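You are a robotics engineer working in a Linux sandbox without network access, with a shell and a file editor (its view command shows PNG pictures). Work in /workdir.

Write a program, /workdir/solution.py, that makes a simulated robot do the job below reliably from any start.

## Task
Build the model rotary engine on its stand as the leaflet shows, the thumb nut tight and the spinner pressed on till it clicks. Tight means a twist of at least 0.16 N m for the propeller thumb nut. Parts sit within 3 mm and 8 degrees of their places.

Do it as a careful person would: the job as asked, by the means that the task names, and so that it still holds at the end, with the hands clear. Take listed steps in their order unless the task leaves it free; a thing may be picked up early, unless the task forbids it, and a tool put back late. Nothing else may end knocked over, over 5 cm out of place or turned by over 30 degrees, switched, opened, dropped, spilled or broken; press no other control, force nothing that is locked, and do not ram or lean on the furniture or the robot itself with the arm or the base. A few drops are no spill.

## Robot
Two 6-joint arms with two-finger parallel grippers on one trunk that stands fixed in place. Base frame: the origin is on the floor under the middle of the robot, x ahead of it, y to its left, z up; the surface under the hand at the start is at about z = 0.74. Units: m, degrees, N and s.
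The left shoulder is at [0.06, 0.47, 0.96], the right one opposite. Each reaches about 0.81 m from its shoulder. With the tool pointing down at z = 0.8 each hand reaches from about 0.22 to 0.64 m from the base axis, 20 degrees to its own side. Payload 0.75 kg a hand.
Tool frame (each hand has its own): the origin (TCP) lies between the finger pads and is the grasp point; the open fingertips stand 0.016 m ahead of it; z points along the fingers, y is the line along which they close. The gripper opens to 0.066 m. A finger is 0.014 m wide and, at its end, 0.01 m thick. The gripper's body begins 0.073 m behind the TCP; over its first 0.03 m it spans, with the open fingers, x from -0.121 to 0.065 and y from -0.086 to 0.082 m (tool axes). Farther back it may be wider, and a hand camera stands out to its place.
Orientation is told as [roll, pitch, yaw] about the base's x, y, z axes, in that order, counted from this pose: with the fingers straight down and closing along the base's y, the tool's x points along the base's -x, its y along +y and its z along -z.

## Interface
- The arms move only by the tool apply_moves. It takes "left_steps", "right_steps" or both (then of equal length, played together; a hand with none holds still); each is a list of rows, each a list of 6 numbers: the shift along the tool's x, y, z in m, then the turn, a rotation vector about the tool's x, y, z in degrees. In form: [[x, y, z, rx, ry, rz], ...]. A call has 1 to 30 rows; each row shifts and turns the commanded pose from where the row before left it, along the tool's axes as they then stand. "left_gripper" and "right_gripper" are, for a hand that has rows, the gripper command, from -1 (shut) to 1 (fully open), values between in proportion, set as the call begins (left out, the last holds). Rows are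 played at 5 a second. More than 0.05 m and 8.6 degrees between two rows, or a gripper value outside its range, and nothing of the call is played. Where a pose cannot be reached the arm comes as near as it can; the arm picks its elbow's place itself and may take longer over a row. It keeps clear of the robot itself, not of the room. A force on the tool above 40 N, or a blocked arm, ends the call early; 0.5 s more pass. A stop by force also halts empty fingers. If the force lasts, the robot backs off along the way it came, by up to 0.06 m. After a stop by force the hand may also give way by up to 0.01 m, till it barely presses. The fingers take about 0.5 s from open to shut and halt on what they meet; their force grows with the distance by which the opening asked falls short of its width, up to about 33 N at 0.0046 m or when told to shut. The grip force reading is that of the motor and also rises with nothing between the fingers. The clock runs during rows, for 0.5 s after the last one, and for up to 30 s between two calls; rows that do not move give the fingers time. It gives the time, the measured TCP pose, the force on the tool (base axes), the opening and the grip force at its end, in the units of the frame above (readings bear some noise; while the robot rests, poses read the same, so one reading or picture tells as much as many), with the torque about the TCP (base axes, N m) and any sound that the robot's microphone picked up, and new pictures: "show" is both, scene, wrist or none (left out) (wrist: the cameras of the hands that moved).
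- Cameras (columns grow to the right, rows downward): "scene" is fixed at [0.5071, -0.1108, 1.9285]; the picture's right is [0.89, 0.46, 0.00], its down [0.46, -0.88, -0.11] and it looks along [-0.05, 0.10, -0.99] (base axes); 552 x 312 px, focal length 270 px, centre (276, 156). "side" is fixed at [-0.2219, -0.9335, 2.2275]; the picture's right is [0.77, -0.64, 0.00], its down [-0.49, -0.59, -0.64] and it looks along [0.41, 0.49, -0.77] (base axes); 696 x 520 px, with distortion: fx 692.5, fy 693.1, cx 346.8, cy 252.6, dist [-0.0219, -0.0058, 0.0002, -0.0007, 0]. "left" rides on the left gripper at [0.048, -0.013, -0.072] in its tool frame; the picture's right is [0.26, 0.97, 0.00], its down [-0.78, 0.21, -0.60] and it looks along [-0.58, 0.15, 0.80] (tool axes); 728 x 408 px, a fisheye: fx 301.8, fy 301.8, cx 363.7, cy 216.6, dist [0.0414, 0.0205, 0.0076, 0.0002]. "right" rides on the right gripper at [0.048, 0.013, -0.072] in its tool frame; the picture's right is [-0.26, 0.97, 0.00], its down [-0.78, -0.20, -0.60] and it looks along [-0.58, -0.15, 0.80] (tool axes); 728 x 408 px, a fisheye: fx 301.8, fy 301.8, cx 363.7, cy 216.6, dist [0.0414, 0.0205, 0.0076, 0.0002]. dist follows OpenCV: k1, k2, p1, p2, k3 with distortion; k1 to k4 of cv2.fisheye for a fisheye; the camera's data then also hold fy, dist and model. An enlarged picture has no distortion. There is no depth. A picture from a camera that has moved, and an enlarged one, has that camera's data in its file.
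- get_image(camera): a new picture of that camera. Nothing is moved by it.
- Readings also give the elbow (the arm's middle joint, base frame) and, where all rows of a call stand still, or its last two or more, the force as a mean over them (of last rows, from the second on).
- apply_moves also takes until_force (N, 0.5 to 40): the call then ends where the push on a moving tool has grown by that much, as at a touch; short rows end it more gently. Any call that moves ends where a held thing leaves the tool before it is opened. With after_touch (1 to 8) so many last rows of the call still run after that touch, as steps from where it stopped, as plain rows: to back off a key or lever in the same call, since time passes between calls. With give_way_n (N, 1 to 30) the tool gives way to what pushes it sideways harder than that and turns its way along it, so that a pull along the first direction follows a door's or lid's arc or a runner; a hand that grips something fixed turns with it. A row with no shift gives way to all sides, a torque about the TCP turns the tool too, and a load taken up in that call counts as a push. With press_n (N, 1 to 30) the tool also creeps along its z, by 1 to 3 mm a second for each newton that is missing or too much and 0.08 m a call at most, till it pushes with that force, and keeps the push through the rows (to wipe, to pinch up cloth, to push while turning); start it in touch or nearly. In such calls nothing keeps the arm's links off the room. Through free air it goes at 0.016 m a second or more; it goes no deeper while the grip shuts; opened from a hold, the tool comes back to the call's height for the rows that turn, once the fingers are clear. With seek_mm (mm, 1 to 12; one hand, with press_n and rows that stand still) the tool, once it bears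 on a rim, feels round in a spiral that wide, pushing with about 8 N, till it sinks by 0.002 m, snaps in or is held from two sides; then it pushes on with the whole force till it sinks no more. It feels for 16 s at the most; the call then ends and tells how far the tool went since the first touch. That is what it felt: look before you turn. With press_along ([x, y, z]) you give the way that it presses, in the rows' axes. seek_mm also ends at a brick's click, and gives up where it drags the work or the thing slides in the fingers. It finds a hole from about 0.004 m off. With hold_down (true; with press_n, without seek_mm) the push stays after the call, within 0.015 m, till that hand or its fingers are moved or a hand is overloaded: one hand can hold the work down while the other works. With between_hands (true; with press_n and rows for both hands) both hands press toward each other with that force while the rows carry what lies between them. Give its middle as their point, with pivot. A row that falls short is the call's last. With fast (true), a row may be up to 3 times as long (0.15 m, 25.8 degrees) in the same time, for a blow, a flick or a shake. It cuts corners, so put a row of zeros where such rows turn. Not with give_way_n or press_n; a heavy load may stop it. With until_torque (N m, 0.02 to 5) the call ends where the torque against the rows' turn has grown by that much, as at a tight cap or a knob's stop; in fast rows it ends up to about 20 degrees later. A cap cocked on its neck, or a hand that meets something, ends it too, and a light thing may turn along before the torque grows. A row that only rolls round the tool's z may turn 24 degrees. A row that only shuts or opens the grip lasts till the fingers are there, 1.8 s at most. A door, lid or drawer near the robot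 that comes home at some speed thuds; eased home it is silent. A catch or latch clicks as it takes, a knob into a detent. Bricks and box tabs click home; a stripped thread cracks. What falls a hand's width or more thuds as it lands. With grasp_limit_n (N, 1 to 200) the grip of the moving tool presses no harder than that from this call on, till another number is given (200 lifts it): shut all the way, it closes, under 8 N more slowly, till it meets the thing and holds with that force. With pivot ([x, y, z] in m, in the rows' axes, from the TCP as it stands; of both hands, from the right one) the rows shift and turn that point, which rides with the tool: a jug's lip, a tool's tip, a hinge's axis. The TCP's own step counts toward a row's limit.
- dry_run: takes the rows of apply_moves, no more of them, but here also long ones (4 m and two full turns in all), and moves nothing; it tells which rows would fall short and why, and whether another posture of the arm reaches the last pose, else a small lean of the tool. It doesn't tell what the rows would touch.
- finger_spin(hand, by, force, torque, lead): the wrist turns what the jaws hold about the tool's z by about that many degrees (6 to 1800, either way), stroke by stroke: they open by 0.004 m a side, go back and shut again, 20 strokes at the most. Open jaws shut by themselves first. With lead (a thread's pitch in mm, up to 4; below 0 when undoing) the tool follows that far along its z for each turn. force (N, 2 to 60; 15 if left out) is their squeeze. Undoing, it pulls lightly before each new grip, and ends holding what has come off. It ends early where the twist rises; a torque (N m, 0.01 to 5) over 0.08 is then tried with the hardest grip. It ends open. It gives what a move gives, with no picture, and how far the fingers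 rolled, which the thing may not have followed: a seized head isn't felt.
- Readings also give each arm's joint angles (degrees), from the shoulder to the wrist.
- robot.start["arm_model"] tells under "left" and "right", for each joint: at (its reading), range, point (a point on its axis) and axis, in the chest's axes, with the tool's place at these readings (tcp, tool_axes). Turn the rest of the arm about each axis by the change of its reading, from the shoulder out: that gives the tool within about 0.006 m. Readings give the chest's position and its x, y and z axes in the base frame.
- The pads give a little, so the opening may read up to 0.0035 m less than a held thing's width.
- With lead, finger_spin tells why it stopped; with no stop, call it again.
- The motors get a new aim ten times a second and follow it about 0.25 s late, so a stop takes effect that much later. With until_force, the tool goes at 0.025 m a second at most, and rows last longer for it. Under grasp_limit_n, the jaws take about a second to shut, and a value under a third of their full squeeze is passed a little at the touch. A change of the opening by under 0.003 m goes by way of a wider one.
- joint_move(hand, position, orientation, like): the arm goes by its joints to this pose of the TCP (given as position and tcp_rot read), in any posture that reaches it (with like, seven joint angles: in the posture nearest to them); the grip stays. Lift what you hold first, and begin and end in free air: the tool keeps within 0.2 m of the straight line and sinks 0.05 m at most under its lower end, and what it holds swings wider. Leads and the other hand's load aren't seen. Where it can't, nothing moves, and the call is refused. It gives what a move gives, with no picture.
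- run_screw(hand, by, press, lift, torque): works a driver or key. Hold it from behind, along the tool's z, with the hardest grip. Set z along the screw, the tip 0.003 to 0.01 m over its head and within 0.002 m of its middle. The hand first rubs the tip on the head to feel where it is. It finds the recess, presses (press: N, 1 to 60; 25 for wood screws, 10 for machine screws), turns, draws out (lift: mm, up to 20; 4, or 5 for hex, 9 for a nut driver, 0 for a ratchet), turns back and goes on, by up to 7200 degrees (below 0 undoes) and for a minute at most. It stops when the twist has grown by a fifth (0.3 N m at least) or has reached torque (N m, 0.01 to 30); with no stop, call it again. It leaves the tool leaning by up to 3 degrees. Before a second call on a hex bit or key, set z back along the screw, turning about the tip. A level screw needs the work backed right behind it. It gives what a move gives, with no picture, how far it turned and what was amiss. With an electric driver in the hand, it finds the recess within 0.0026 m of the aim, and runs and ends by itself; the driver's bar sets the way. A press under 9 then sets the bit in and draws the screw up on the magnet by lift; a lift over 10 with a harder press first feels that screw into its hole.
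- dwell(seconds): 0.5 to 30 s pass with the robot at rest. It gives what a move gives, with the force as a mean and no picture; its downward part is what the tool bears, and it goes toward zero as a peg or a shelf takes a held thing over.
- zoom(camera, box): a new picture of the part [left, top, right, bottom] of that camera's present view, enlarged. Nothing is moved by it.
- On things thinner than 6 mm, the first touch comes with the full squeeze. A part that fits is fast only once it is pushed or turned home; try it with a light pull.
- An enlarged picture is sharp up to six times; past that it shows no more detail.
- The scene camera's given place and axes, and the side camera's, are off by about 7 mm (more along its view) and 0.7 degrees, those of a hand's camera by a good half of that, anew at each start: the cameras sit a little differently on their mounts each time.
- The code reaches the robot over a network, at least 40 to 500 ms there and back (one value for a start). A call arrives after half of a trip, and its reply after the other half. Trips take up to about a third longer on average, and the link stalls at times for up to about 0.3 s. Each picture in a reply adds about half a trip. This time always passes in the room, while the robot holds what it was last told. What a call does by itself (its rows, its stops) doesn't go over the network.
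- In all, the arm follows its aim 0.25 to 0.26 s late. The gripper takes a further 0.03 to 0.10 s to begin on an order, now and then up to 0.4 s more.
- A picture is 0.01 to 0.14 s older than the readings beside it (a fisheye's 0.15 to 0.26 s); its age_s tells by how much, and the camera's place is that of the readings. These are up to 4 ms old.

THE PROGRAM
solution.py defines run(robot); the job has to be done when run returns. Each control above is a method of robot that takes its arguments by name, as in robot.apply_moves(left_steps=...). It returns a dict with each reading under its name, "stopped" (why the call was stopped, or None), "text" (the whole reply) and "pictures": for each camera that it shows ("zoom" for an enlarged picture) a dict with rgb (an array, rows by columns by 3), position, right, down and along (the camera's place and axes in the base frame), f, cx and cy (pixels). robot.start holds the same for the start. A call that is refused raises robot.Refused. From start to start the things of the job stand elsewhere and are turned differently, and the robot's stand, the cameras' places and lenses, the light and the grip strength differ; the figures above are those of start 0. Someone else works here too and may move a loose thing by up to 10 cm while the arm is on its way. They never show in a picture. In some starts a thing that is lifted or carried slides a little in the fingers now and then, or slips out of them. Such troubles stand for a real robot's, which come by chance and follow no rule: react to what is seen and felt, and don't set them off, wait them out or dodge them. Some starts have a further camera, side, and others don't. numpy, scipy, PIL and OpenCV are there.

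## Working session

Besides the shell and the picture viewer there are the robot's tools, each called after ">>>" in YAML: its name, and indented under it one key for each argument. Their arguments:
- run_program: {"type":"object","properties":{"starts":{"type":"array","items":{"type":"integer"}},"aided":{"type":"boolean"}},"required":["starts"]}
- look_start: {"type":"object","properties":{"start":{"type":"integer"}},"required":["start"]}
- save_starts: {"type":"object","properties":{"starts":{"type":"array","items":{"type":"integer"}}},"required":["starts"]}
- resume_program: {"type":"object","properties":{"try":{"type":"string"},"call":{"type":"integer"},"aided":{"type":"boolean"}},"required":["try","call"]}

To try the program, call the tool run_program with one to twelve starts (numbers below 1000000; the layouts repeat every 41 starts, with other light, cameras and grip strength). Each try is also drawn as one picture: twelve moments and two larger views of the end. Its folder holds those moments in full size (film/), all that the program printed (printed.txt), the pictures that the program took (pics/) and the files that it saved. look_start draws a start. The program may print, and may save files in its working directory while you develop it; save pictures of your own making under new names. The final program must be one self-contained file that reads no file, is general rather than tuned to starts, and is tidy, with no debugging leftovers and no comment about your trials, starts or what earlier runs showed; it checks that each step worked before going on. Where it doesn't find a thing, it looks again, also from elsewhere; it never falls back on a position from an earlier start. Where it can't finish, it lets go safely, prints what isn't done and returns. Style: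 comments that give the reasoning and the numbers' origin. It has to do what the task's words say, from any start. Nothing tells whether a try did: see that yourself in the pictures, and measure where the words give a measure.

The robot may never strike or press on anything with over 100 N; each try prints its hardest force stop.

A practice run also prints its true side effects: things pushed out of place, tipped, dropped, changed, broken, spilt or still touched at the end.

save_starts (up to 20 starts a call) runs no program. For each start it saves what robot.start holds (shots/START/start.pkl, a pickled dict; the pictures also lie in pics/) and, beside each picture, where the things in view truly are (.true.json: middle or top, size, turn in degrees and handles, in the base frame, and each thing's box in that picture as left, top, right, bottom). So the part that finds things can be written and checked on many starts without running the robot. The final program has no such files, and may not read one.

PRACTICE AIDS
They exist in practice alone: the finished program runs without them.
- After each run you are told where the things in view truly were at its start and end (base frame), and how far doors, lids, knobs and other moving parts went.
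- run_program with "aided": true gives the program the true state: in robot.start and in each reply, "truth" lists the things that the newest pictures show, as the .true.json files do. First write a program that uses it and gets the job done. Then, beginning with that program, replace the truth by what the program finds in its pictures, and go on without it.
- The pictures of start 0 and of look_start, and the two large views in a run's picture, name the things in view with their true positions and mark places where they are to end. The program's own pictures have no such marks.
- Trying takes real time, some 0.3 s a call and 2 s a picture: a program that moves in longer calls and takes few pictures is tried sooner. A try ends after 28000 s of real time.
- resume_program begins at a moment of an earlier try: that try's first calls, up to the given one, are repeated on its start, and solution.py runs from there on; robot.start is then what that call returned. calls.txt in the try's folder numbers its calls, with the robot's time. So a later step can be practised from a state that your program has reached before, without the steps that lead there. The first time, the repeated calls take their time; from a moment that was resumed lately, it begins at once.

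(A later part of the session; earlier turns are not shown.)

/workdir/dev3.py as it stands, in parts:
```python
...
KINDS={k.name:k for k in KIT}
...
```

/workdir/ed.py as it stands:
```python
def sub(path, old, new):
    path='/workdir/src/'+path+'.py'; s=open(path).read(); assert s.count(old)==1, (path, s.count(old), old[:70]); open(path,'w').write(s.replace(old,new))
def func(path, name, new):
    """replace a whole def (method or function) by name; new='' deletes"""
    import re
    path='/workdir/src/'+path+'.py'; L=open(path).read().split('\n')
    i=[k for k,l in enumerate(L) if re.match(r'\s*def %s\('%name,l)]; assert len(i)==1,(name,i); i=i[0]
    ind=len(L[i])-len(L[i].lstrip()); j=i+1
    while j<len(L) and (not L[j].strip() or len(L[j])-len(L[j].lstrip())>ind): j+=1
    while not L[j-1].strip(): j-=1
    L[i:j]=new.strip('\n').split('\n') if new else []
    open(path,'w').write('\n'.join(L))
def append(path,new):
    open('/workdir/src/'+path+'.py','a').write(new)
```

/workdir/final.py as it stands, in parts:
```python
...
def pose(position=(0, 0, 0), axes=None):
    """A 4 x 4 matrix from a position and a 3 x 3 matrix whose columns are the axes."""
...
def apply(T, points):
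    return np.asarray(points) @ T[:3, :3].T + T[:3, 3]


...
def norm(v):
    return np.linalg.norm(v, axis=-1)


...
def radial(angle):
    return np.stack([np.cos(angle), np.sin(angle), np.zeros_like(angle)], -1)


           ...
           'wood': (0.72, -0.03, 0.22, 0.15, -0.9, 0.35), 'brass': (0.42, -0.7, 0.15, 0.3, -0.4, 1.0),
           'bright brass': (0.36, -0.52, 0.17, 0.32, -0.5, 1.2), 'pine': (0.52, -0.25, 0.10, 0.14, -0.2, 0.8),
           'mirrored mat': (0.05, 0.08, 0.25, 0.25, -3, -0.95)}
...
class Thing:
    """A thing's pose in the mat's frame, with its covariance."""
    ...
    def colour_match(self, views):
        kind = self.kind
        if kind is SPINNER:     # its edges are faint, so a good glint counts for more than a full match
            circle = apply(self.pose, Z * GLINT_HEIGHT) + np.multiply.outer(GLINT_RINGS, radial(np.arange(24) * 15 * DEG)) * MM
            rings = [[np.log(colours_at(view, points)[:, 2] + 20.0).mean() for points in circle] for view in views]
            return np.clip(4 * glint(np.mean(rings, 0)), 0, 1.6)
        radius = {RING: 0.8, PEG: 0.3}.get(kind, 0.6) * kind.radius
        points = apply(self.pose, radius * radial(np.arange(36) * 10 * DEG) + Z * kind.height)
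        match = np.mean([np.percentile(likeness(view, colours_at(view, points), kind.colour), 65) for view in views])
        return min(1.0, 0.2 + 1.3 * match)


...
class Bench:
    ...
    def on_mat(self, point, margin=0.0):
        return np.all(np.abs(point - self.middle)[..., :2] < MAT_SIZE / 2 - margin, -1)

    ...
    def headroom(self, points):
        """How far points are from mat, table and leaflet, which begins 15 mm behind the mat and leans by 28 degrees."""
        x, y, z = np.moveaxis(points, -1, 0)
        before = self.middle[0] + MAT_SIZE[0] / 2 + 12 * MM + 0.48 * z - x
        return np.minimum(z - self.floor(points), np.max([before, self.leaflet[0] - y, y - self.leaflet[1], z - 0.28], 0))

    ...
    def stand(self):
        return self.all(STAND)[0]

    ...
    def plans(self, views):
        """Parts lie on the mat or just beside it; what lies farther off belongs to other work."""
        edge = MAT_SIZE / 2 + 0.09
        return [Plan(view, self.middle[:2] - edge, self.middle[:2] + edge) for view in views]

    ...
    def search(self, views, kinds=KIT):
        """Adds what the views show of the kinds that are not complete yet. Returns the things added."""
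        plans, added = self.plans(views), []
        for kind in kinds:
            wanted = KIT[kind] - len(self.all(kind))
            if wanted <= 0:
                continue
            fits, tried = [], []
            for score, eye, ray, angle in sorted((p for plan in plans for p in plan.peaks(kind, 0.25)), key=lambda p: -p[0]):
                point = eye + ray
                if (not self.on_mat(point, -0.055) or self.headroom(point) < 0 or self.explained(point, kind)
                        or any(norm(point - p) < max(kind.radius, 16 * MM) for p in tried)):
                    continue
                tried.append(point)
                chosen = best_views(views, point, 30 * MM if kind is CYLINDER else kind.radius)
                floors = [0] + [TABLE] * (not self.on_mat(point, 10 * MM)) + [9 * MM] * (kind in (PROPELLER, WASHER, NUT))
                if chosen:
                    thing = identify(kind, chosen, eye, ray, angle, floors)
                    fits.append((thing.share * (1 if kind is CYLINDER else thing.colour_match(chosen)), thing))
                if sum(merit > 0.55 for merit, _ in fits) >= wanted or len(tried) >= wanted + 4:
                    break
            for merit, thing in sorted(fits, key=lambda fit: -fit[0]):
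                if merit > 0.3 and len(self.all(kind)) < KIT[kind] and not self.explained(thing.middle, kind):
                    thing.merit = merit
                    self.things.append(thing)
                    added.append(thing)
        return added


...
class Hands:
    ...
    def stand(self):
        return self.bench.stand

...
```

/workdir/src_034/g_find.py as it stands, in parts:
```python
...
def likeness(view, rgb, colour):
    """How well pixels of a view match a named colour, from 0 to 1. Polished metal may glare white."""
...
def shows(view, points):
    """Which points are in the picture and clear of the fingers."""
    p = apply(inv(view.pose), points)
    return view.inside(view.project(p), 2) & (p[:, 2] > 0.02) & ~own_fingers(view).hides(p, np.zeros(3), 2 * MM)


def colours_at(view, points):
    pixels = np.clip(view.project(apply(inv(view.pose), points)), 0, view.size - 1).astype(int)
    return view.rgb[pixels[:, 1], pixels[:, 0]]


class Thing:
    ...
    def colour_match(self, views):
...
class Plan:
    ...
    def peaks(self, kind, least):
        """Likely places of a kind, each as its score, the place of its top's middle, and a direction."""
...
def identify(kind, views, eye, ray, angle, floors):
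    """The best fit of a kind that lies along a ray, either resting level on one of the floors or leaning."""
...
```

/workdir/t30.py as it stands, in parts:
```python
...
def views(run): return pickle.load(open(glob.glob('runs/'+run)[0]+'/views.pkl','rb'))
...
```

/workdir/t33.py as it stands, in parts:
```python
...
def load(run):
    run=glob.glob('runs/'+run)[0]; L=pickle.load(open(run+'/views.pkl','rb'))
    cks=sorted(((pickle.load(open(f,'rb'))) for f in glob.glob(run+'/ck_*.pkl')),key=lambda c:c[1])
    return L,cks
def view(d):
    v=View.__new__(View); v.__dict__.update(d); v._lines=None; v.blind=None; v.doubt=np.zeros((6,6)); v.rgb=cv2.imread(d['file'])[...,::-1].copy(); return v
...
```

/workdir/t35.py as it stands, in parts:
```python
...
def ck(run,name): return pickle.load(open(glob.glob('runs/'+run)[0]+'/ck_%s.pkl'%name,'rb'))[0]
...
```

View /workdir/v/a.png

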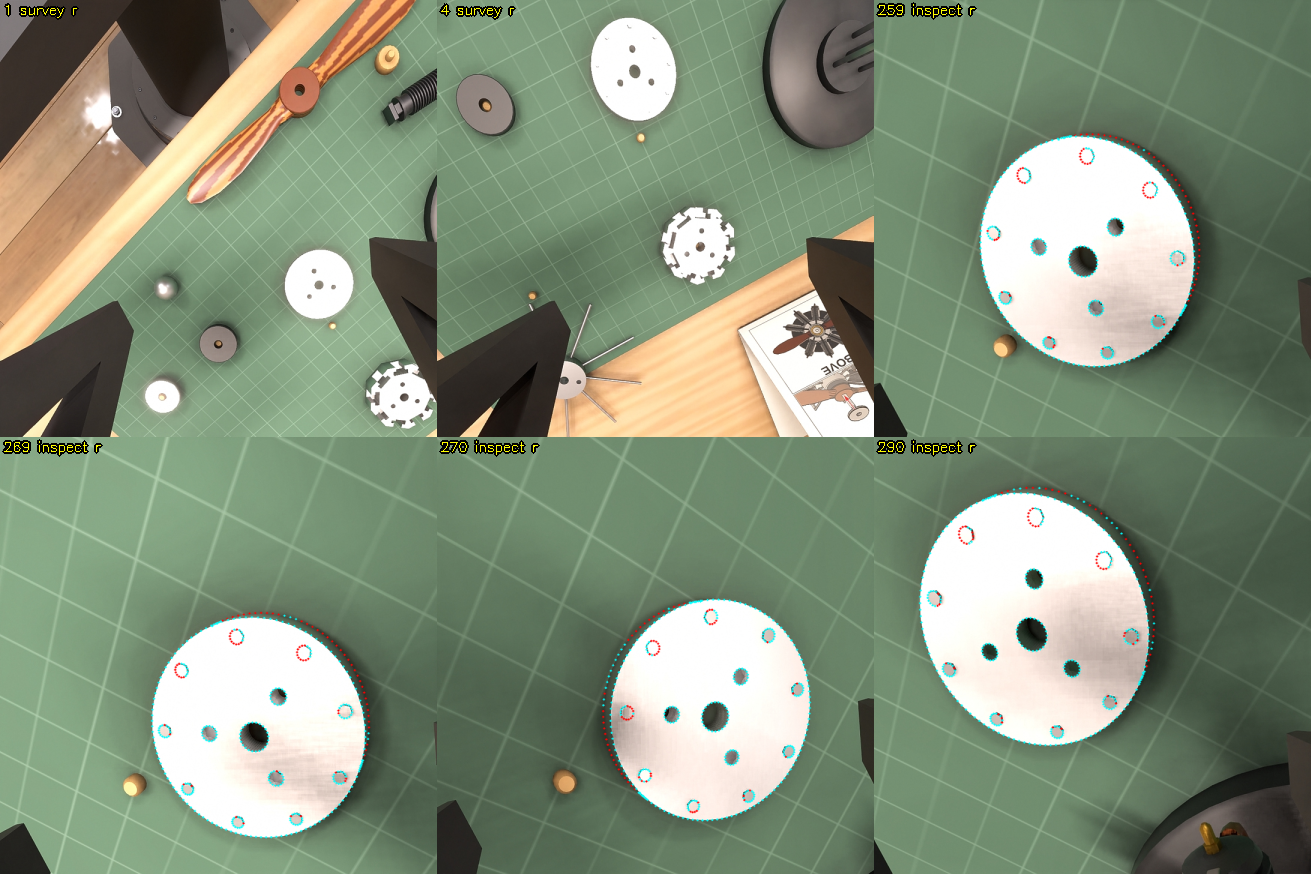

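```bash
cd /workdir && cat > t44.py <<'E'
from t35 import *
from t33 import view
# peg colour / scores at the known places, over many runs
import g_find
P=np.array([(52.5,325),(80,-175),(-85,-275),(50,-330),(-20,-180),(85,175)])*MM
for run in ['034*%d'%s for s in (533,537,540,545,547,552,554,563)]+['033*%d'%s for s in (492,496,503,509,514)]:
    job=ck(run,'survey'); b=job.bench; L=pickle.load(open(glob.glob('runs/'+run)[0]+'/views.pkl','rb'))
    out=[]
    for i,d in enumerate(L):
        if d['tag']=='inspect' and len(out)<3:
            v=None
            for p in P:
                p=np.r_[p,0]+b.stand.pose[:3,3]*[1,1,0]
                if any(n and norm((T[:3,3]-p)[:2])<KINDS[n].radius+5*MM for n,T in d['things']): continue
                v=v or view(d)
                if shows(v,p+np.r_[np.eye(3),-np.eye(3)]*9*MM).all():
                    pl=b.plans([v])[0]; pk=[x for x in pl.peaks(PEG,0.1) if norm((x[1]+x[2]-p)[:2])<5*MM]
                    rgb=colours_at(v,p+Z*8*MM+radial(np.arange(8))*1.2*MM); likeness(v,rgb,'pine'); t=np.log((np.median(rgb,0)+4)/(v.mat_colour+4))
                    th=identify(PEG,[v],*pk[0][1:],[0]) if pk else None
                    out.append('%d (%.2f %.2f %.2f) peak %.2f share %.2f col %.2f'%(i,t[0]-t[1],t[2]-t[1],t[1],pk[0][0] if pk else 0,th.share if th else 0,th.colour_match([v]) if th else 0))
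    print(run,' | '.join(out),flush=True)
E
python3 t44.py
```

```text
034*533 66 (0.49 -0.22 0.42) peak 0.83 share 0.58 col 1.00 | 67 (0.50 -0.21 0.44) peak 0.77 share 0.63 col 1.00 | 193 (0.28 -0.01 0.49) peak 0.58 share 0.65 col 0.22
034*537 255 (0.23 -0.05 0.30) peak 0.45 share 0.58 col 0.21 | 255 (0.07 -0.02 0.00) peak 0.00 share 0.00 col 0.00 | 255 (0.14 -0.03 0.04) peak 0.51 share 0.58 col 0.22
034*540 14 (0.26 -0.06 0.41) peak 0.48 share 0.65 col 0.22 | 15 (0.50 -0.25 0.38) peak 0.86 share 0.67 col 1.00 | 28 (0.26 -0.09 0.49) peak 0.42 share 0.68 col 0.22
034*545 46 (0.44 -0.20 0.39) peak 0.77 share 0.69 col 1.00 | 47 (0.47 -0.24 0.38) peak 0.65 share 0.61 col 1.00 | 60 (0.22 -0.09 0.30) peak 0.00 share 0.00 col 0.00
034*547 177 (0.41 -0.13 0.48) peak 0.71 share 0.61 col 0.67 | 235 (0.51 -0.20 0.34) peak 0.63 share 0.66 col 1.00 | 236 (0.52 -0.25 0.36) peak 0.87 share 0.58 col 1.00
034*552 14 (0.30 0.19 0.47) peak 0.00 share 0.00 col 0.00 | 15 (0.21 -0.01 0.18) peak 0.00 share 0.00 col 0.00 | 30 (0.21 0.13 0.17) peak 0.45 share 0.64 col 0.20
034*554 81 (0.46 -0.16 0.38) peak 0.61 share 0.55 col 1.00 | 81 (0.50 -0.20 0.36) peak 0.85 share 0.70 col 1.00 | 82 (0.47 -0.21 0.34) peak 0.63 share 0.67 col 1.00 | 82 (0.45 -0.17 0.46) peak 0.69 share 0.62 col 1.00
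034*563 22 (0.45 -0.16 0.34) peak 0.79 share 0.71 col 1.00 | 23 (0.30 -0.10 0.19) peak 0.71 share 0.58 col 0.81 | 52 (0.45 -0.16 0.47) peak 0.64 share 0.60 col 0.98
033*492 74 (0.47 -0.23 0.41) peak 0.78 share 0.63 col 1.00 | 75 (0.49 -0.22 0.44) peak 0.76 share 0.61 col 1.00
033*496 253 (0.33 -0.14 0.30) peak 0.55 share 0.65 col 0.37 | 254 (0.25 0.02 0.49) peak 0.57 share 0.61 col 0.20 | 285 (0.44 -0.23 0.15) peak 0.82 share 0.78 col 1.00
033*503 42 (0.27 -0.08 0.39) peak 0.58 share 0.64 col 0.31 | 42 (0.45 -0.16 0.37) peak 0.78 share 0.60 col 0.92 | 43 (0.39 -0.19 0.25) peak 0.00 share 0.00 col 0.00 | 43 (0.45 -0.15 0.34) peak 0.67 share 0.57 col 1.00
033*509 15 (0.32 -0.10 0.48) peak 0.57 share 0.60 col 0.31 | 209 (0.28 -0.13 0.38) peak 0.58 share 0.71 col 0.25 | 210 (0.29 -0.17 0.36) peak 0.68 share 0.71 col 0.29
033*514 15 (0.18 -0.02 0.34) peak 0.00 share 0.00 col 0.00 | 203 (0.44 -0.20 0.44) peak 0.75 share 0.61 col 1.00 | 204 (0.19 -0.08 -0.12) peak 0.81 share 0.58 col 1.00
```

```bash
cd /workdir && python3 - <<'E'
from ed import *
sub('g_find',"""        radius = {RING: 0.8, PEG: 0.3}.get(kind, 0.6) * kind.radius
        points = apply(self.pose, radius * radial(np.arange(36) * 10 * DEG) + Z * kind.height)
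""","""        ring = kind.radius * radial(np.arange(36) * 10 * DEG)
        points = apply(self.pose, ring * (0.8 if kind is RING else 0.6) + Z * kind.height)
        if kind is PEG:         # its top may be pale with a lamp's glare
            points = apply(self.pose, 0.7 * ring + Z * kind.height * (np.arange(36)[:, None] % 4 + 1) / 4)
""")
sub('g_find',"'pine': (0.52, -0.25, 0.10, 0.14, -0.2, 0.8)","'pine': (0.48, -0.22, 0.12, 0.14, -0.3, 0.8)")
sub('h_bench',"if (not self.on_mat(point, -0.055) or self.headroom(point) < 0","if (not self.on_mat(point, 0.01 if kind in (PEG, PEDESTAL) else -0.055) or self.headroom(point) < 0")
E
cat > t45.py <<'E'
from t35 import *
from t33 import view
P=np.array([(52.5,325),(80,-175),(-85,-275),(50,-330),(-20,-180),(85,175),(-163,0),(-85,-355)])*MM
for run in ['034*%d'%s for s in (533,537,540,545,552,563)]+['033*%d'%s for s in (496,509)]:
    job=ck(run,'survey'); b=job.bench; L=pickle.load(open(glob.glob('runs/'+run)[0]+'/views.pkl','rb')); t0=time.time()
    b.things=[t for t in b.things if t.kind not in (PEG,PEDESTAL)]; loose=list(b.things); c=b.stand.pose[:3,3]
    f=b.search([view(d) for d in L[:12]],[PEDESTAL,PEG])
    D=lambda f:[('' if norm(P-(t.pose[:3,3]-c)[:2]).min()<5*MM else 'FALSE')+'%s(%d,%d)%.2f'%(t.kind.name[2],*((t.pose[:3,3]-c)[:2]/MM),t.merit) for t in f]
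    print(run,*D(f)); ix=[i for i,d in enumerate(L) if d['tag']=='inspect']; out=[]
    for i,j in zip(ix[::2],ix[1::2]):
        if j!=i+1: continue
        b.things=[b.stand]+[Thing(KINDS[n],T,None) for n,T in L[i]['things']]+[t for t in loose if t.kind is CYLINDER]
        out+=['%d:%s'%(i,x) for x in D(b.search([view(L[i]),view(L[j])],[PEDESTAL,PEG]))]
    print('    ',*out,'%.0fs'%(time.time()-t0),flush=True)
E
timeout 500 python3 t45.py
```

```text
034*533 FALSEg(-2,381)0.67 g(52,324)0.59 g(79,-174)0.57 g(84,175)0.57 g(-84,-274)0.57 g(49,-329)0.56 g(-20,-180)0.47
     66:g(-84,-274)0.61 192:g(52,323)0.65 206:g(83,175)0.65 240:g(85,175)0.60 248:g(83,174)0.61 10s
034*537 d(-163,0)0.68 FALSEd(-109,-336)0.40 g(52,325)0.63 g(-85,-274)0.54 g(49,-329)0.51 FALSEg(92,363)0.44 g(84,174)0.41
     121:d(-163,0)0.75 227:FALSEd(-161,7)0.34 255:g(47,-328)0.56 255:g(-85,-274)0.48 255:g(-20,-180)0.43 255:g(-85,-355)0.33 255:FALSEg(-108,-118)0.30 277:d(-85,-354)0.76 9s
034*540 d(-162,0)0.66 g(-19,-180)0.64 g(84,174)0.54 g(53,324)0.51 g(49,-330)0.40 FALSEg(-200,40)0.32 FALSEg(-186,48)0.32
     14:g(84,174)0.40 28:g(53,325)0.74 82:d(-162,0)0.71 112:FALSEd(-160,7)0.39 150:g(83,174)0.56 245:g(52,325)0.56 279:g(-19,-180)0.56 300:g(-21,-177)0.42 11s
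034*545 g(-84,-274)0.62 g(79,-175)0.58 g(-19,-180)0.57 g(49,-329)0.52 g(84,174)0.49 g(53,325)0.45 FALSEg(-166,-122)0.33
     46:g(53,325)0.51 60:g(77,-174)0.30 186:g(84,175)0.48 294:g(-19,-179)0.53 308:FALSEd(-163,-126)0.38 15s
034*552 g(-84,-274)0.62 g(49,-329)0.49 g(79,-174)0.47 g(-19,-179)0.47 g(84,175)0.35 g(52,325)0.35
     14:g(77,-173)0.32 30:g(85,175)0.43 174:g(85,175)0.50 202:g(84,173)0.63 221:g(-21,-179)0.63 243:g(-85,-274)0.70 15s
034*563 g(49,-330)0.61 g(84,175)0.58 g(-20,-180)0.57 g(79,-174)0.47
     22:g(84,175)0.55 52:g(78,-175)0.35 103:g(-85,-275)0.56 103:g(-21,-179)0.43 296:g(-21,-181)0.33 317:g(-19,-180)0.57 331:g(49,-330)0.40 16s
033*496 d(-163,0)0.70 g(52,325)0.64 g(-85,-274)0.53 g(84,175)0.52 FALSEg(-111,-342)0.44 g(49,-329)0.42 FALSEg(-102,-305)0.31
     193:d(-163,0)0.79 253:g(84,175)0.40 285:g(85,174)0.56 303:g(84,175)0.68 11s
033*509 d(-162,0)0.61 g(-85,-275)0.63 g(-20,-180)0.62 g(84,175)0.61 g(52,325)0.60 g(49,-330)0.53 g(79,-175)0.48
     14:g(84,175)0.56 173:FALSEd(-161,5)0.34 209:g(53,324)0.50 237:g(79,-176)0.50 265:g(-20,-180)0.61 279:d(-162,0)0.64 279:g(-22,-178)0.60 279:FALSEg(-198,38)0.36 14s
```

```bash
cd /workdir && wc -l src/* && cat src/i_plan.py
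```

```text
      0 src/__pycache__
    111 src/a_geom.py
    159 src/b_grid.py
    443 src/c_arm.py
    252 src/d_shape.py
    227 src/e_parts.py
     31 src/f_survey.py
    372 src/g_find.py
    151 src/h_bench.py
    408 src/i_plan.py
    570 src/j_hands.py
    248 src/k_build.py
    221 src/l_top.py
   3193 totalwc: src/__pycache__: Is a directory
```

```bash
cd /workdir && cat src/j_hands.py
```

```text
from i_plan import *

# ---------------------------------------------------------------- looking round, and handling one thing


def extent(thing, margin, whole=False):
    """Points round the part of a thing that matters in a close picture."""
    if whole or thing.kind is CYLINDER:
        points = thing.cloud()[::7]
    else:
        points = apply(thing.pose, thing.kind.radius * radial(np.arange(16) * np.pi / 8) + np.arange(16)[:, None] % 2 * Z * thing.kind.height)
    return (points[:, None] + margin * np.r_[np.eye(3), -np.eye(3)]).reshape(-1, 3)


def spine(arm, q):
    """Points along an arm from its tool to its elbow."""
    here, _, joints = arm.true_chain(q)
    return np.r_[np.linspace(here[:3, 3], joints[4], 4), np.linspace(joints[4], joints[2], 4)]


class Hands:
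    """Both arms at the bench. One thing is held at a time; grip is its pose in the holder's tool frame."""

    def __init__(self, robot):
        self.robot, self.sounds = robot, []
        self.arms = [Arm(robot, side, pose(Z * MAT_HEIGHT), self.sounds) for side in ('right', 'left')]
        self.bench = self.holder = self.held = self.grip = None
        self.guide = None       # the pose in which the held thing sits on a shaft or in a slot, while it does

    def other(self, arm):
        return self.arms[arm is self.arms[0]]

    @property
    def stand(self):
        return self.bench.stand

    @staticmethod
    def parking(arm):
        return hand_down([0.3, np.sign(arm.shoulder[1]) * 0.47, 0.25])

    # ---- the first look round

    def survey(self):
        """Looks over the mat with each hand's camera in turn. The same pictures teach each arm its errors."""
        for arm in self.arms:
            arm.jump(arm.solve(self.parking(arm)))
        middle = None
        for _ in range(3):
            if middle is None:
                cameras = [name for name in ('scene', 'side') if name in self.robot.start['pictures']]
                middle = find_mat([self.robot.get_image(camera=name)['pictures'][name] for name in cameras])
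        if middle is None:
            raise Trouble('the mat is not to be seen')
        views, stands = [], []
        for arm in self.arms:
            way, own = np.sign(arm.shoulder[1]), []
            # Swinging the hand between pictures tells the camera's seat from the joints' offsets.
            for x, y, swing in ((-1, 2, 40), (-1, 1, -70), (-1, 0, 0), (1, 0, 30), (1, 1, -40), (1, 2, 70)):
                arm.follow(arm.line(arm.looking(middle + [0.1 * x, 0.19 * y * way, 0], 0.36, -way * swing * DEG)), learn=True, still=3)
                own.append(wide_view(arm))
                arm.sight(own[-1])
            arm.follow(arm.line(self.parking(arm)))
            if len(arm.sightings) < 4:
                raise Trouble('the %s camera does not show the grid' % arm.side)
            arm.calibrate()
            for view in own:
                arm.place(view)
            stands += Bench(middle).search(own, [STAND])
            views += own
        if len(stands) < 2:
            raise Trouble('the stand is not to be seen')
        # Each arm knows its place only up to whole squares; the stand ties the two together.
        self.arms[1].shift_frame(np.round((stands[0].middle - stands[1].middle) / GRID) * GRID * [1, 1, 0])
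        for view in views:
            self.arms[view.side == 'left'].place(view)
            view.__dict__.pop('fingers', None)
        self.bench = Bench(middle, self.arms)
        self.bench.measure(views)
        self.bench.search(views)
        if not self.bench.all(STAND):
            raise Trouble('the stand is not to be seen')
        self.stand.placed = True
        for view in views: show('survey', view)  #dev
        for t in self.bench.things: log(t.kind.name, t.pose[:3, 3] / MM, 'yaw %.0f tilt %.0f merit %.2f' % (heading(t.pose) / DEG, t.tilt / DEG, t.merit), level=1)  #dev

    def survey_twice(self):
        """A look round that fails is begun anew, once, with the arms' errors forgotten."""
        try:
            self.survey()
        except Trouble:
            for arm in self.arms:
                arm.errors, arm.sightings, arm.calibrated = 0 * arm.errors, [], False
            self.survey()

    # ---- moving about

    def go(self, arm, T, opening=None):
        """Takes a hand to a pose in free air, after sending the other one aside if it is in the way."""
        goal, other = arm.solve(T, 0), self.other(arm)
        if goal is None:
            raise Trouble('a place is out of the %s arm\'s reach' % arm.side)
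        swept = np.concatenate([spine(arm, q) for q in np.linspace(arm.q, goal, 8)])
        if (norm(swept[:, None] - spine(other, other.q)).min() < 0.19 and other is not self.holder
                and norm(gap(other.tool(), self.parking(other))[:3]) > 0.05):
            self.travel(other, other.solve(self.parking(other)))
        self.travel(arm, goal, opening)

    def travel(self, arm, goal, opening=None):
        loaded = arm is self.holder
        space = Space(self.bench, arm, [self.held], self.other(arm))
        path = space.route(goal, max(arm.opening, opening or 0), apply(self.grip, self.held.kind.cloud[::3]) if loaded else None)
        arm.follow(path, learn=True, opening=opening, still=2)
        self.check(arm)
        if np.abs(arm.q - goal).max() > 3 * DEG:        # a joint's limit on the way has reset the commanded pose
            log('  astray', (arm.q - goal) / DEG)  #dev
            arm.jump(goal)
            self.check(arm)

    def slipped(self):
        return self.holder.opening < width_of(self.held.kind) - 12 * MM

    def check(self, arm):
        if arm is self.holder and self.slipped():
            raise Trouble('the %s slipped out of the fingers' % self.held.kind.name)
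        if arm.stopped:
            raise Trouble('the %s arm was stopped: %s' % (arm.side, arm.stopped))

    def shift(self, arm, by, **options):
        """A straight move nearby."""
        T = shifted(arm.tool(), by)
        arm.follow(arm.line(T, 10 * MM) or [arm.toward(T, arm.q)], **options)
        self.check(arm)

    def take_bearings(self, arm):
        """Sights the mat's grid from the present posture, since an arm's errors change with its posture."""
        grid = self.bench.middle + np.stack(np.meshgrid(*[np.arange(-size, size, 0.02) for size in MAT_SIZE / 2], 0), -1).reshape(-1, 3)
        local = apply(inv(arm.tool()), grid)
        seen = apply(inv(arm.camera()), grid)
        pixels, size = to_pixels(arm.lens, seen), np.array(arm.lens['rgb'].shape[1::-1])
        clear = (np.all((pixels > 0) & (pixels < size), 1) & (unit(seen)[:, 2] > 0.5)
                 & ~fingers_shape(arm.opening).hides(local, arm.camera_seat()[:3, 3]))
        if clear.sum() > 30:
            middle = np.clip(np.average(pixels[clear], 0, norm(seen[clear]) ** -3), 140, size - 140)
            view, before = arm.zoom([*(middle - 140), *(middle + 140)]), arm.tool()
            ok = arm.sight(view)
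            log('  bearings', arm.side, ok, gap(before, arm.tool()) / U, gap(arm.camera(), arm.sightings[-1][1]) / U, level=1); show('bearings', view)  #dev

    def face(self, arm, point, distance, lean=0.0, aside=0.0):
        """Turns a camera onto a point, from farther off where the hand would come too near to something."""
        space = Space(self.bench, arm, [self.held])
        for more in (0, 0.04, 0.08, 0.13):
            T = arm.looking(point, distance + more, 0, lean, aside)
            if T is not None and space.hand(T, FULL_OPENING) > 20 * MM:
                if norm(gap(arm.tool(), T)) > 0.03:
                    self.go(arm, T, FULL_OPENING)
                return True
        return False

    def watch(self, worker, points, poses, load=None):
        """Sets the other hand's camera where it sees some points past the working hand, at the first of its poses.

        It keeps clear of that hand in all of them. Each camera tells least along its own line of sight,
        so the two best look square to each other. load is the held thing's shape, if that may hide the points.
        """
        arm, middle = self.other(worker), points.mean(0)
        screen = self.bench.model(self.stand).add(fingers_shape(worker.opening), poses[0]).add(BODIES[worker.side], poses[0])
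        if load:
            screen.add(load, poses[0] @ self.grip)
        own = unit(((poses[0] @ worker.seat)[:3, 3] - middle)[:2])
        space = Space(self.bench, arm, [self.held], more=[apply(T, HAND_CLOUDS[worker.side]) for T in [worker.tool(), *poses]])
        spines = np.concatenate([spine(worker, worker.rough(T)) for T in poses])
        options = [arm.looking(middle, distance, 0, lean * DEG, aside * DEG) for distance in (0.22, 0.28, 0.36, 0.46)
                   for lean in (35, 50, 60, 70) for aside in (-40, -20, 0, 20, 40)]
        options = [T for T in options if T is not None]
        sight = unit(apply(inv(arm.tool()), middle) - arm.seat[:3, 3])
        options += [arm.tool()] * int(sight @ unit([0, 0, 0.085] - arm.seat[:3, 3]) > np.cos(12 * DEG))

        def cost(T):
            eye = (T @ arm.seat)[:3, 3]
            return (5 * screen.hides(points, eye, 0.0).mean() + 3 * (unit((eye - middle)[:2]) @ own) ** 2 + 5 * norm(eye - middle)
                    + 2 * unit(eye - middle)[2] ** 2 + 0.2 * min(arm.strain(T), 5) + 0.5 * (norm(gap(arm.tool(), T)) > 0.01))

        for T in sorted(options, key=cost):
            if space.hand(T, FULL_OPENING) > 25 * MM and norm(spine(arm, arm.rough(T))[:, None] - spines).min() > 0.16:
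                eye = (T @ arm.seat)[:3, 3]; log('  watch', unit(eye - middle), '%.2f' % norm(eye - middle), 'own', own, 'hidden %.2f' % screen.hides(points, eye, 0.0).mean(), level=1)  #dev
                if norm(gap(arm.tool(), T)) > 0.01:
                    self.travel(arm, arm.solve(T, 0), FULL_OPENING)
                return

    # ---- one thing

    def nearest(self, point):
        return min(self.arms, key=lambda arm: norm((point - arm.shoulder)[:2]))

    def inspect(self, thing):
        """Measures a loose thing from two sides. Returns it, or None if it is no longer there."""
        kind, views, arm, model, before = thing.kind, [], self.nearest(thing.middle), self.bench.model(), thing
        distance = 0.3 if kind is PROPELLER else 0.2

        @functools.cache
        def hidden(aside):      # by the model
            T = arm.looking(thing.middle, distance, 0, 8 * DEG, aside * DEG)
            return 1 if T is None else model.hides(thing.cloud()[::9], (T @ arm.seat)[:3, 3], 3 * MM).mean()

        for aside in min(((-18, 18), (-30, 0), (0, 30), (-45, -18), (18, 45)), key=lambda pair: round(5 * sum(map(hidden, pair)))):
            if self.face(arm, thing.middle, distance, 8 * DEG, aside * DEG):
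                self.take_bearings(arm)
                views.append(arm.zoom_on(extent(thing, 25 * MM, kind is PROPELLER)))
        for view in views:
            arm.place(view)
        views = [view.without(model, np.eye(4)) for view in views]
        self.bench.things.remove(thing)
        found = self.bench.search(views, [kind]) if views else []
        for view in views: show('inspect', view, *found)  #dev
        if not found:
            return None
        thing = min(found, key=lambda new: norm(new.middle - thing.middle))
        if kind is CYLINDER:
            exact = fit_cylinder(views, [thing.pose] + [before.pose] * int(norm(before.middle - thing.middle) < 15 * MM), True)
            thing.pose, thing.spread = exact.pose, exact.spread
        self.bench.search(views, [PEDESTAL, PEG])
        log(' inspect', kind.name, thing.pose[:3, 3] / MM, 'z', thing.pose[:3, 2], 'merit %.2f' % thing.merit)  #dev
        return thing

    def scan(self, kind, points, distance):
        """Looks at places on the bench from above till one more of a kind turns up."""
        views = []
        for point in points:
            arm = self.nearest(point)
            if self.face(arm, point, distance):
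                view = wide_view(arm)
                arm.sight(view)
                views.append(view.without(self.bench.model(), np.eye(4)))
                show('scan', views[-1])  #dev
                found = self.bench.search(views[-3:], [kind])
                if found:
                    return found[0]
        return None

    def look_for(self, kind, thing=None):
        """Finds a loose thing afresh: where it was last seen, then round that place, then all over the mat."""
        x, y = np.meshgrid([-0.1, 0.1], [-0.36, -0.18, 0, 0.18, 0.36])
        everywhere = self.bench.middle + np.c_[x.ravel(), y.ravel(), 0 * x.ravel()]
        last = self.bench.middle if thing is None else thing.middle * [1, 1, 0]
        near = last + 0.09 * np.r_[[0 * Z], radial(np.arange(4) * 90 * DEG)] * (thing is not None)
        for points, distance in (((), 0), (near, 0.36), (sorted(everywhere, key=lambda p: norm(p - last)), 0.28)):
            thing = thing or self.scan(kind, points, distance)
            thing = thing and self.inspect(thing)
            if thing:
                return thing
        raise Trouble('the %s is nowhere to be seen' % kind.name)

    def grasp(self, arm, thing, grasp):
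        kind, way, back = thing.kind, way_out(thing.pose @ grasp), backing(thing.kind, thing.pose, grasp)
        self.go(arm, shifted(thing.pose @ grasp, back + 35 * MM * way), opening_for(kind, grasp))
        self.take_bearings(arm)
        # A last look, with the camera of the hand that grasps: the errors of that arm then cancel.
        view, before = arm.zoom_on(extent(thing, 8 * MM)), thing.pose
        thing.spread = spread_of([1.5 * MM, 1.5 * MM, 0.5 * MM], np.array([0.5, 0.5, 1]) * DEG)
        share = thing.measure(view, 3 * MM)
        log(' before', gap(before, thing.pose) / U, 'share %.2f' % share, level=1)  #dev
        show('before', view, thing)  #dev
        if share < 0.25:
            raise Trouble('the %s has been moved' % kind.name)
        T = thing.pose @ grasp
        arm.settle(shifted(T, back + (kind.height + 12 * MM) * way), 0.8 * MM, 6 * MM)
        left = arm.sink(shifted(T, back), way=way)
        self.check(arm)
        if left > (5 if kind is CYLINDER else 3) * MM:
            raise Trouble('the fingers do not get down beside the %s' % kind.name)
        if kind in CHORDS:
            for share in (0.6, 1):
                arm.creep(gap(arm.tool(), T)[:3] * [share, share, 0], learn=False)
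        if kind is COVER:       # so flat that a fingertip's leading corner meets it only with the other one on the mat
            arm.sink(shifted(T, -2 * MM * Z), 2.5 * MM)
        log(' at grasp', gap(T, arm.tool()) / U, level=1)  #dev
        arm.send([], opening=0, still=4)
        log(' shut', '%.1f' % (arm.opening / MM), arm.squeeze, gap(T, arm.tool()) / U, level=1)  #dev
        self.holder, self.held, self.grip, thing.placed = arm, thing, inv(arm.tool()) @ thing.pose, False
        self.check(arm)

    def pick(self, arm, thing, grasp):
        self.grasp(arm, thing, grasp)
< truncated lines 284-320 >
...ected, (3 * MM, 1 * MM))]
        pad = apply(tool, TIP - 4 * MM * Z)
        if kind is CYLINDER and new:        # it rolls and swings till the pads lie on two of its flats
            seeds = [expected @ spun(X * angle * DEG) for angle in range(-30, 31, 5)]
            seeds.sort(key=lambda T: -self.held.seen(views, T, 1 * MM, CYLINDER_ENDS))
            fits += [fitted(T, (2 * MM, 1 * MM)) for T in seeds[:2]]
            skew = wrap(np.arctan2(*tool[1::-1, 1]) - heading(expected), 180 * DEG)
            swing = skew - np.sign(skew) * 90 * DEG
            if 10 * DEG < abs(swing) < 55 * DEG:
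                seeds = [pose(pad, turn(Z * swing * share)) @ pose(-pad) @ expected @ pose(X * along * MM)
                         for share in np.arange(0.3, 1.1, 0.05) for along in (-4, -2, 0, 2, 4)]
                seeds.sort(key=lambda T: -self.held.seen(views, T, 1.5 * MM))
                fits += [fitted(T, (3 * MM, 1 * MM)) for T in seeds[:4]]
        if max(fit.share for fit in fits) < 0.6:
            seeds = [pose(pad + tool[:3, :3] @ [x * MM, 0, z * MM], turn(tool[:3, 1] * angle * DEG)) @ pose(-pad) @ expected
                     for x in range(-9, 10, 3) for z in range(-6, 10, 3) for angle in range(-14, 15, 7)]
            seeds.sort(key=lambda T: -self.held.seen(views[-1:], T, 1.5 * MM))
            fits += [fitted(T, (3 * MM, 1 * MM)) for T in seeds[:4]]
        best = max(fits, key=lambda fit: fit.share)
        if best.share > 0.3:
            self.grip = inv(tool) @ best.pose
        log(' grip', gap(expected, best.pose) / U, np.array([fit.share for fit in fits]), 'opening %.1f' % (self.holder.opening / MM), 'lean %.0f' % (lean_of(inv(self.grip)) / DEG) if kind is CYLINDER else '', apply(inv(self.grip), TIP) / MM, level=1 - new)  #dev
        if new: show('grip', views[0], self.carried())  #dev
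        return best.share > 0.3

    def relate(self, reference, focus, anchor):
        """Measures the held thing against a part of the model, with both hands' cameras. Says whether both showed.

        Each picture shows both, so the arms' errors cancel. The other hand's picture is first set right by the held thing.
        """
        points = np.r_[extent(self.carried(), 10 * MM), focus]
        side, own = self.other(self.holder).zoom_on(points), self.holder.zoom_on(points)
        seen = self.find_grip([own])
        if self.align(side, self.carried(), self.held.middle):
            self.find_grip([own, side])
        views = [view.without(self.held.kind.sketch, self.carried().pose) for view in (own, side)]
        found = self.find_model(reference, views, focus.mean(0), anchor)
        for view in (side, own): show('relate', view, self.carried(), reference)  #dev
        return found and seen

    def align(self, view, thing, about, more=()):
        """Shifts a view till a thing in it lies at its known pose, and says whether that worked."""
        fit, hiding = Thing(thing.kind, thing.pose, None), self.occluders(view, thing) + list(more)
        fit.slide_to_fit([view], [hiding], np.array(square_to(unit(about - view.pose[:3, 3]))), 5 * MM)
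        for reach in (1.2 * MM, 0.8 * MM):
            fit.spread = spread_of(2 * MM, (0.01 if thing.placed else 0.5) * DEG)
            share = fit.measure(view, reach, hiding, thing.kind.shape, about)
        log('  align', view.side, (fit.middle - thing.middle) / MM, 'share %.2f' % share, level=1)  #dev
        if share > 0.35:
            view.pose = shifted(view.pose, thing.middle - fit.middle)
        view.doubt = spread_of(2 * MM * (share <= 0.35), 0)
        return share > 0.35

    def find_model(self, reference, views, about, anchor, reach=3 * MM):
        """Follows the model by one of its parts, for the stand is heavy but loose. Says whether that part showed.

        The search begins at the same anchor each time, so that one wrong fit can't lead on to a worse one.
        It reaches farther only after a poor fit, and then has to do clearly better.
        """
        others = [self.occluders(view, reference) for view in views]
        if reference.kind is STAND:     # seen sharply, the thread makes the shaft's outline jagged
            views = [view.coarser(about, 0.3 * MM) for view in views]

        def fitted(*reaches):
            trial = Thing(reference.kind, anchor, None)
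            for distance in reaches:
                trial.slide_to_fit(views, others, np.array([X, Y]), distance, 0.1)
            for distance in (0.8 * MM, 0.6 * MM):
                trial.spread = spread_of(0.4 * MM, np.array([0.01, 0.01, 1]) * DEG)
                found = [trial.measure(view, distance, hiding, about=about) for view, hiding in zip(views, others)]
            return trial, found

        if not views:
            return False
        fit, shares = fitted(reach)
        if np.mean(shares) < 0.5:
            wide = fitted(3.5 * reach, 2 * MM)
            fit, shares = wide if np.mean(wide[1]) > np.mean(shares) + 0.12 else (fit, shares)
        step, level = gap(reference.pose, fit.pose), reference.pose[2, 3] - 1 * MM
        log('  model', gap(anchor, fit.pose)[[0, 1, 2, 5]] / U[[0, 1, 2, 5]], np.array(shares), level=1)  #dev
        if max(shares) < 0.4:
            return False
        # The parts above turn with this one; it has some play on those below.
        turned = pose(reference.pose[:3, 3]) @ spun(Z * step[5]) @ pose(-reference.pose[:3, 3])
        for part in self.bench.things:
            if part.placed:
                part.pose = shifted(turned @ part.pose if part.pose[2, 3] > level else part.pose, step[:3] * [1, 1, 0])
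        if self.held:       # the model's height is known, so a difference there is the arm's
            self.grip = inv(self.holder.tool()) @ shifted(self.carried().pose, -Z * step[2])
        return True

    def look_round(self, points):
        """Two pictures of some points of the model, slantwise and from different sides."""
        views, arm = [], self.nearest(self.stand.middle)
        for aside in (-25 * DEG, 25 * DEG):
            if self.face(arm, points.mean(0), 0.27, 40 * DEG, aside):
                self.take_bearings(arm)
                views.append(arm.zoom_on(points))
        return views

    def find_stand(self):
        """Measures the stand anew with empty hands, and searches the mat for it if it has been moved far."""
        for far in (False, True):
            stand = self.stand
            if far:
                arm, views = self.nearest(stand.middle), []
                for aside in (-15 * DEG, 15 * DEG):
                    if self.face(arm, stand.middle, 0.45, 0, aside):
                        views.append(wide_view(arm))
                for moved in Bench(self.bench.middle).search(views, [STAND]):
                    turned = wrap(heading(moved.pose) - heading(stand.pose), 120 * DEG)
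                    change = pose(moved.pose[:3, 3] * [1, 1, 0]) @ spun(Z * turned) @ pose(-stand.pose[:3, 3] * [1, 1, 0])
                    for part in self.bench.things:
                        part.pose = change @ part.pose if part.placed else part.pose
            views = self.look_round(np.r_[extent(stand, 10 * MM), [stand.middle + Z * SHAFT_TOP * MM]])
            found = self.find_model(stand, views, stand.middle + 80 * MM * Z, stand.pose, 9 * MM)
            for view in views: show('stand', view, stand)  #dev
            if found:
                return
        raise Trouble('the stand is not to be seen')

    def let_go(self, T):
        """Opens, takes the hand clear, and notes the thing as lying at a pose."""
        arm, thing = self.holder, self.held
        back = backing(thing.kind, self.carried().pose, inv(self.grip))
        placed = self.guide is not None and self.carried().pose[2, 3] < self.guide[2, 3] - 6 * MM      # too deep to fall off
        arm.follow([arm.q], opening=opening_for(thing.kind, inv(self.grip)), still=3)
        thing.pose, thing.placed = T, placed
        self.holder = self.held = self.guide = None
        if thing.kind in CHORDS:
            self.shift(arm, back + 1 * MM * Z, still=1)
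        self.shift(arm, 30 * MM * way_out(arm.tool()))

    def recover(self):
        """After a mishap: lifts the hands clear, and lays what is still held on the mat."""
        for arm in self.arms:
            arm.send([])
            if arm is self.holder and self.slipped():
                self.carried().pose[2, 3] = 0
                self.holder = self.held = self.guide = None
            if arm is self.holder and self.guide is not None:
                clear = (SHAFT_TOP + 10) * MM if self.held.kind is not CYLINDER else CRANKCASE.seat + 45 * MM
                path = arm.line(self.tool_for(shifted(self.guide, Z * (clear - self.guide[2, 3]))), 6 * MM)
                arm.follow(path or [arm.q], still=2)
                self.guide = None
            lowest = (self.carried().cloud() if arm is self.holder else apply(arm.tool(), TIP[None]))[:, 2].min()
            near = norm((arm.tool()[:2, 3] - self.stand.pose[:2, 3])) < 0.12
            rise = min((SHAFT_TOP + 10 if near else 40) * MM - lowest, 60 * MM)
            if rise > 0:
                way = Z if arm is self.holder else way_out(arm.tool())
                arm.follow([arm.toward(shifted(arm.tool(), by * way), arm.q) for by in np.linspace(0, rise, 7)[1:]], still=2)
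            arm.jump(arm.aim.clip(arm.low, arm.high))
        if self.holder:
            self.find_grip([self.holder.zoom_on(extent(self.carried(), 15 * MM))], True)
            self.put_down()

    def askew(self, goal):
        """A goal on the mat for a thing that sits crooked in the fingers: an upright hand lets go as it touches."""
        kind = self.held.kind
        T = hand_down(0 * Z, heading(goal.seat) - heading(hand_down(0 * Z) @ self.grip)) @ self.grip
        by = (apply(goal.seat, kind.middle) - apply(T, kind.middle)) * [1, 1, 0] + Z * (0.5 * MM - apply(T, kind.cloud)[:, 2].min())
        return Goal(shifted(T, by), goal.cost, goal.rise, goal.seat, True)

    def put_down(self, wanted=()):
        """Lays the held thing on a free spot, from which one of the moves wanted is easy."""
        arm, thing = self.holder, self.carried()
        goals = spots(self.bench, thing, wanted)
        move = (choose(self.bench, [arm], thing, goals, inv(self.grip), limit=80)
                or choose(self.bench, [arm], thing, [self.askew(goal) for goal in goals], inv(self.grip), limit=80))
        if move is None:
            raise Trouble('there is no free spot for the %s' % thing.kind.name)
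        self.go(arm, self.tool_for(shifted(move.goal.pose, 28 * MM * Z)))
        self.take_bearings(arm)
        self.find_grip([arm.zoom_on(extent(self.carried(), 12 * MM))])
        arm.settle(self.tool_for(shifted(move.goal.pose, 14 * MM * Z)), 2 * MM, 4 * MM, 2 * DEG)
        arm.sink(self.tool_for(move.goal.pose), 5 * MM, 0.3 * MM)
        self.check(arm)
        log(' put down', gap(move.goal.seat, self.carried().pose) / U)  #dev
        self.let_go(move.goal.seat)

    def make_room(self, thing, depth=2):
        """Moves away a loose thing that keeps the hands from this one, or else this one itself."""
        bare = copy.copy(self.bench)
        bare.things = [other for other in self.bench.things if other is thing or other not in self.bench.loose()]
        goals = spots(self.bench, thing) if depth else []
        # If nothing else will do, the margin round the hand's body is used up.
        move = choose(bare, self.arms, thing, goals) or choose(bare, self.arms, thing, goals, limit=40, least=-2.5 * MM)
        if move is None:
            raise Trouble('no hand can take the %s as it lies' % thing.kind.name)
        T, opening = thing.pose @ move.grasp, opening_for(thing.kind, move.grasp)
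        hand = apply(T, HAND_CLOUDS[move.arm.side])
        for other in self.bench.loose():
            bare.things = [other]
            if other is not thing and Space(bare, move.arm).approach(T, opening, backing(thing.kind, thing.pose, move.grasp)) < 0.5 * MM:
                self.bench.reserved = hand[hand[:, 2] < 40 * MM]
                return self.move_aside(other, depth - 1)
        self.pick(move.arm, thing, move.grasp)
        self.put_down()

    def move_aside(self, thing, depth=2):
        """Lays a thing on a free spot, after whatever is in the way of that."""
        for _ in range(5):
            thing = self.look_for(thing.kind, thing)
            upper = depth and self.bench.lying_on(thing)
            move = None if upper else choose(self.bench, self.arms, thing, spots(self.bench, thing))
            if move:
                self.pick(move.arm, thing, move.grasp)
                return self.put_down()
            if upper:
                self.move_aside(upper, depth - 1)
            else:
                self.make_room(thing, depth)
        raise Trouble('the %s is in the way and stays hemmed in' % thing.kind.name)

    def clear_site(self):
        """Moves away what the model would overshadow. If that keeps failing, the building gets its chance without."""
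        for _ in range(9 if self.bench.setbacks < 3 else 0):
            things = [thing for thing in self.bench.loose() if thing.kind not in (RING, INTAKE)
                      and (self.bench.overshadowed(thing.cloud()) or shut_in(self.bench, self.arms, thing))]
            if not things:
                break
            self.move_aside(max(things, key=lambda thing: norm(thing.middle - self.stand.middle)))

    def fetch(self, kind, thing, goals):
        """Takes a thing in a grasp that reaches one of the goals, and returns that goal.

        Where no grasp serves both ends well, the thing is first laid elsewhere, or otherwise, on the mat.
        """
        for _ in range(8):
            thing = self.look_for(kind, thing)
            upper = self.bench.lying_on(thing)
            if upper:
                self.move_aside(upper)
                continue
            move, relay = choose(self.bench, self.arms, thing, goals), None
            wanted = functools.cache(lambda: [move for arm in self.arms
                                              if (move := choose(self.bench, [arm], thing, goals, picking=False))])
            if (move is None or move.cost > 6) and wanted():
                relay = choose(self.bench, self.arms, thing, spots(self.bench, thing, wanted()),
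                               limit=move.cost - 3 if move else 60)
                relay = None if move and relay and relay.cost > move.cost - 3 else relay
            if not (move or relay):
                self.make_room(thing)
                continue
            self.pick((relay or move).arm, thing, (relay or move).grasp)
            move = None if relay else choose(self.bench, [self.holder], thing, goals, inv(self.grip))
            if move:
                return move.goal
            self.bench.setbacks += not relay
            self.put_down(wanted())
        raise Trouble('no grasp brings the %s to its place' % kind.name)
```

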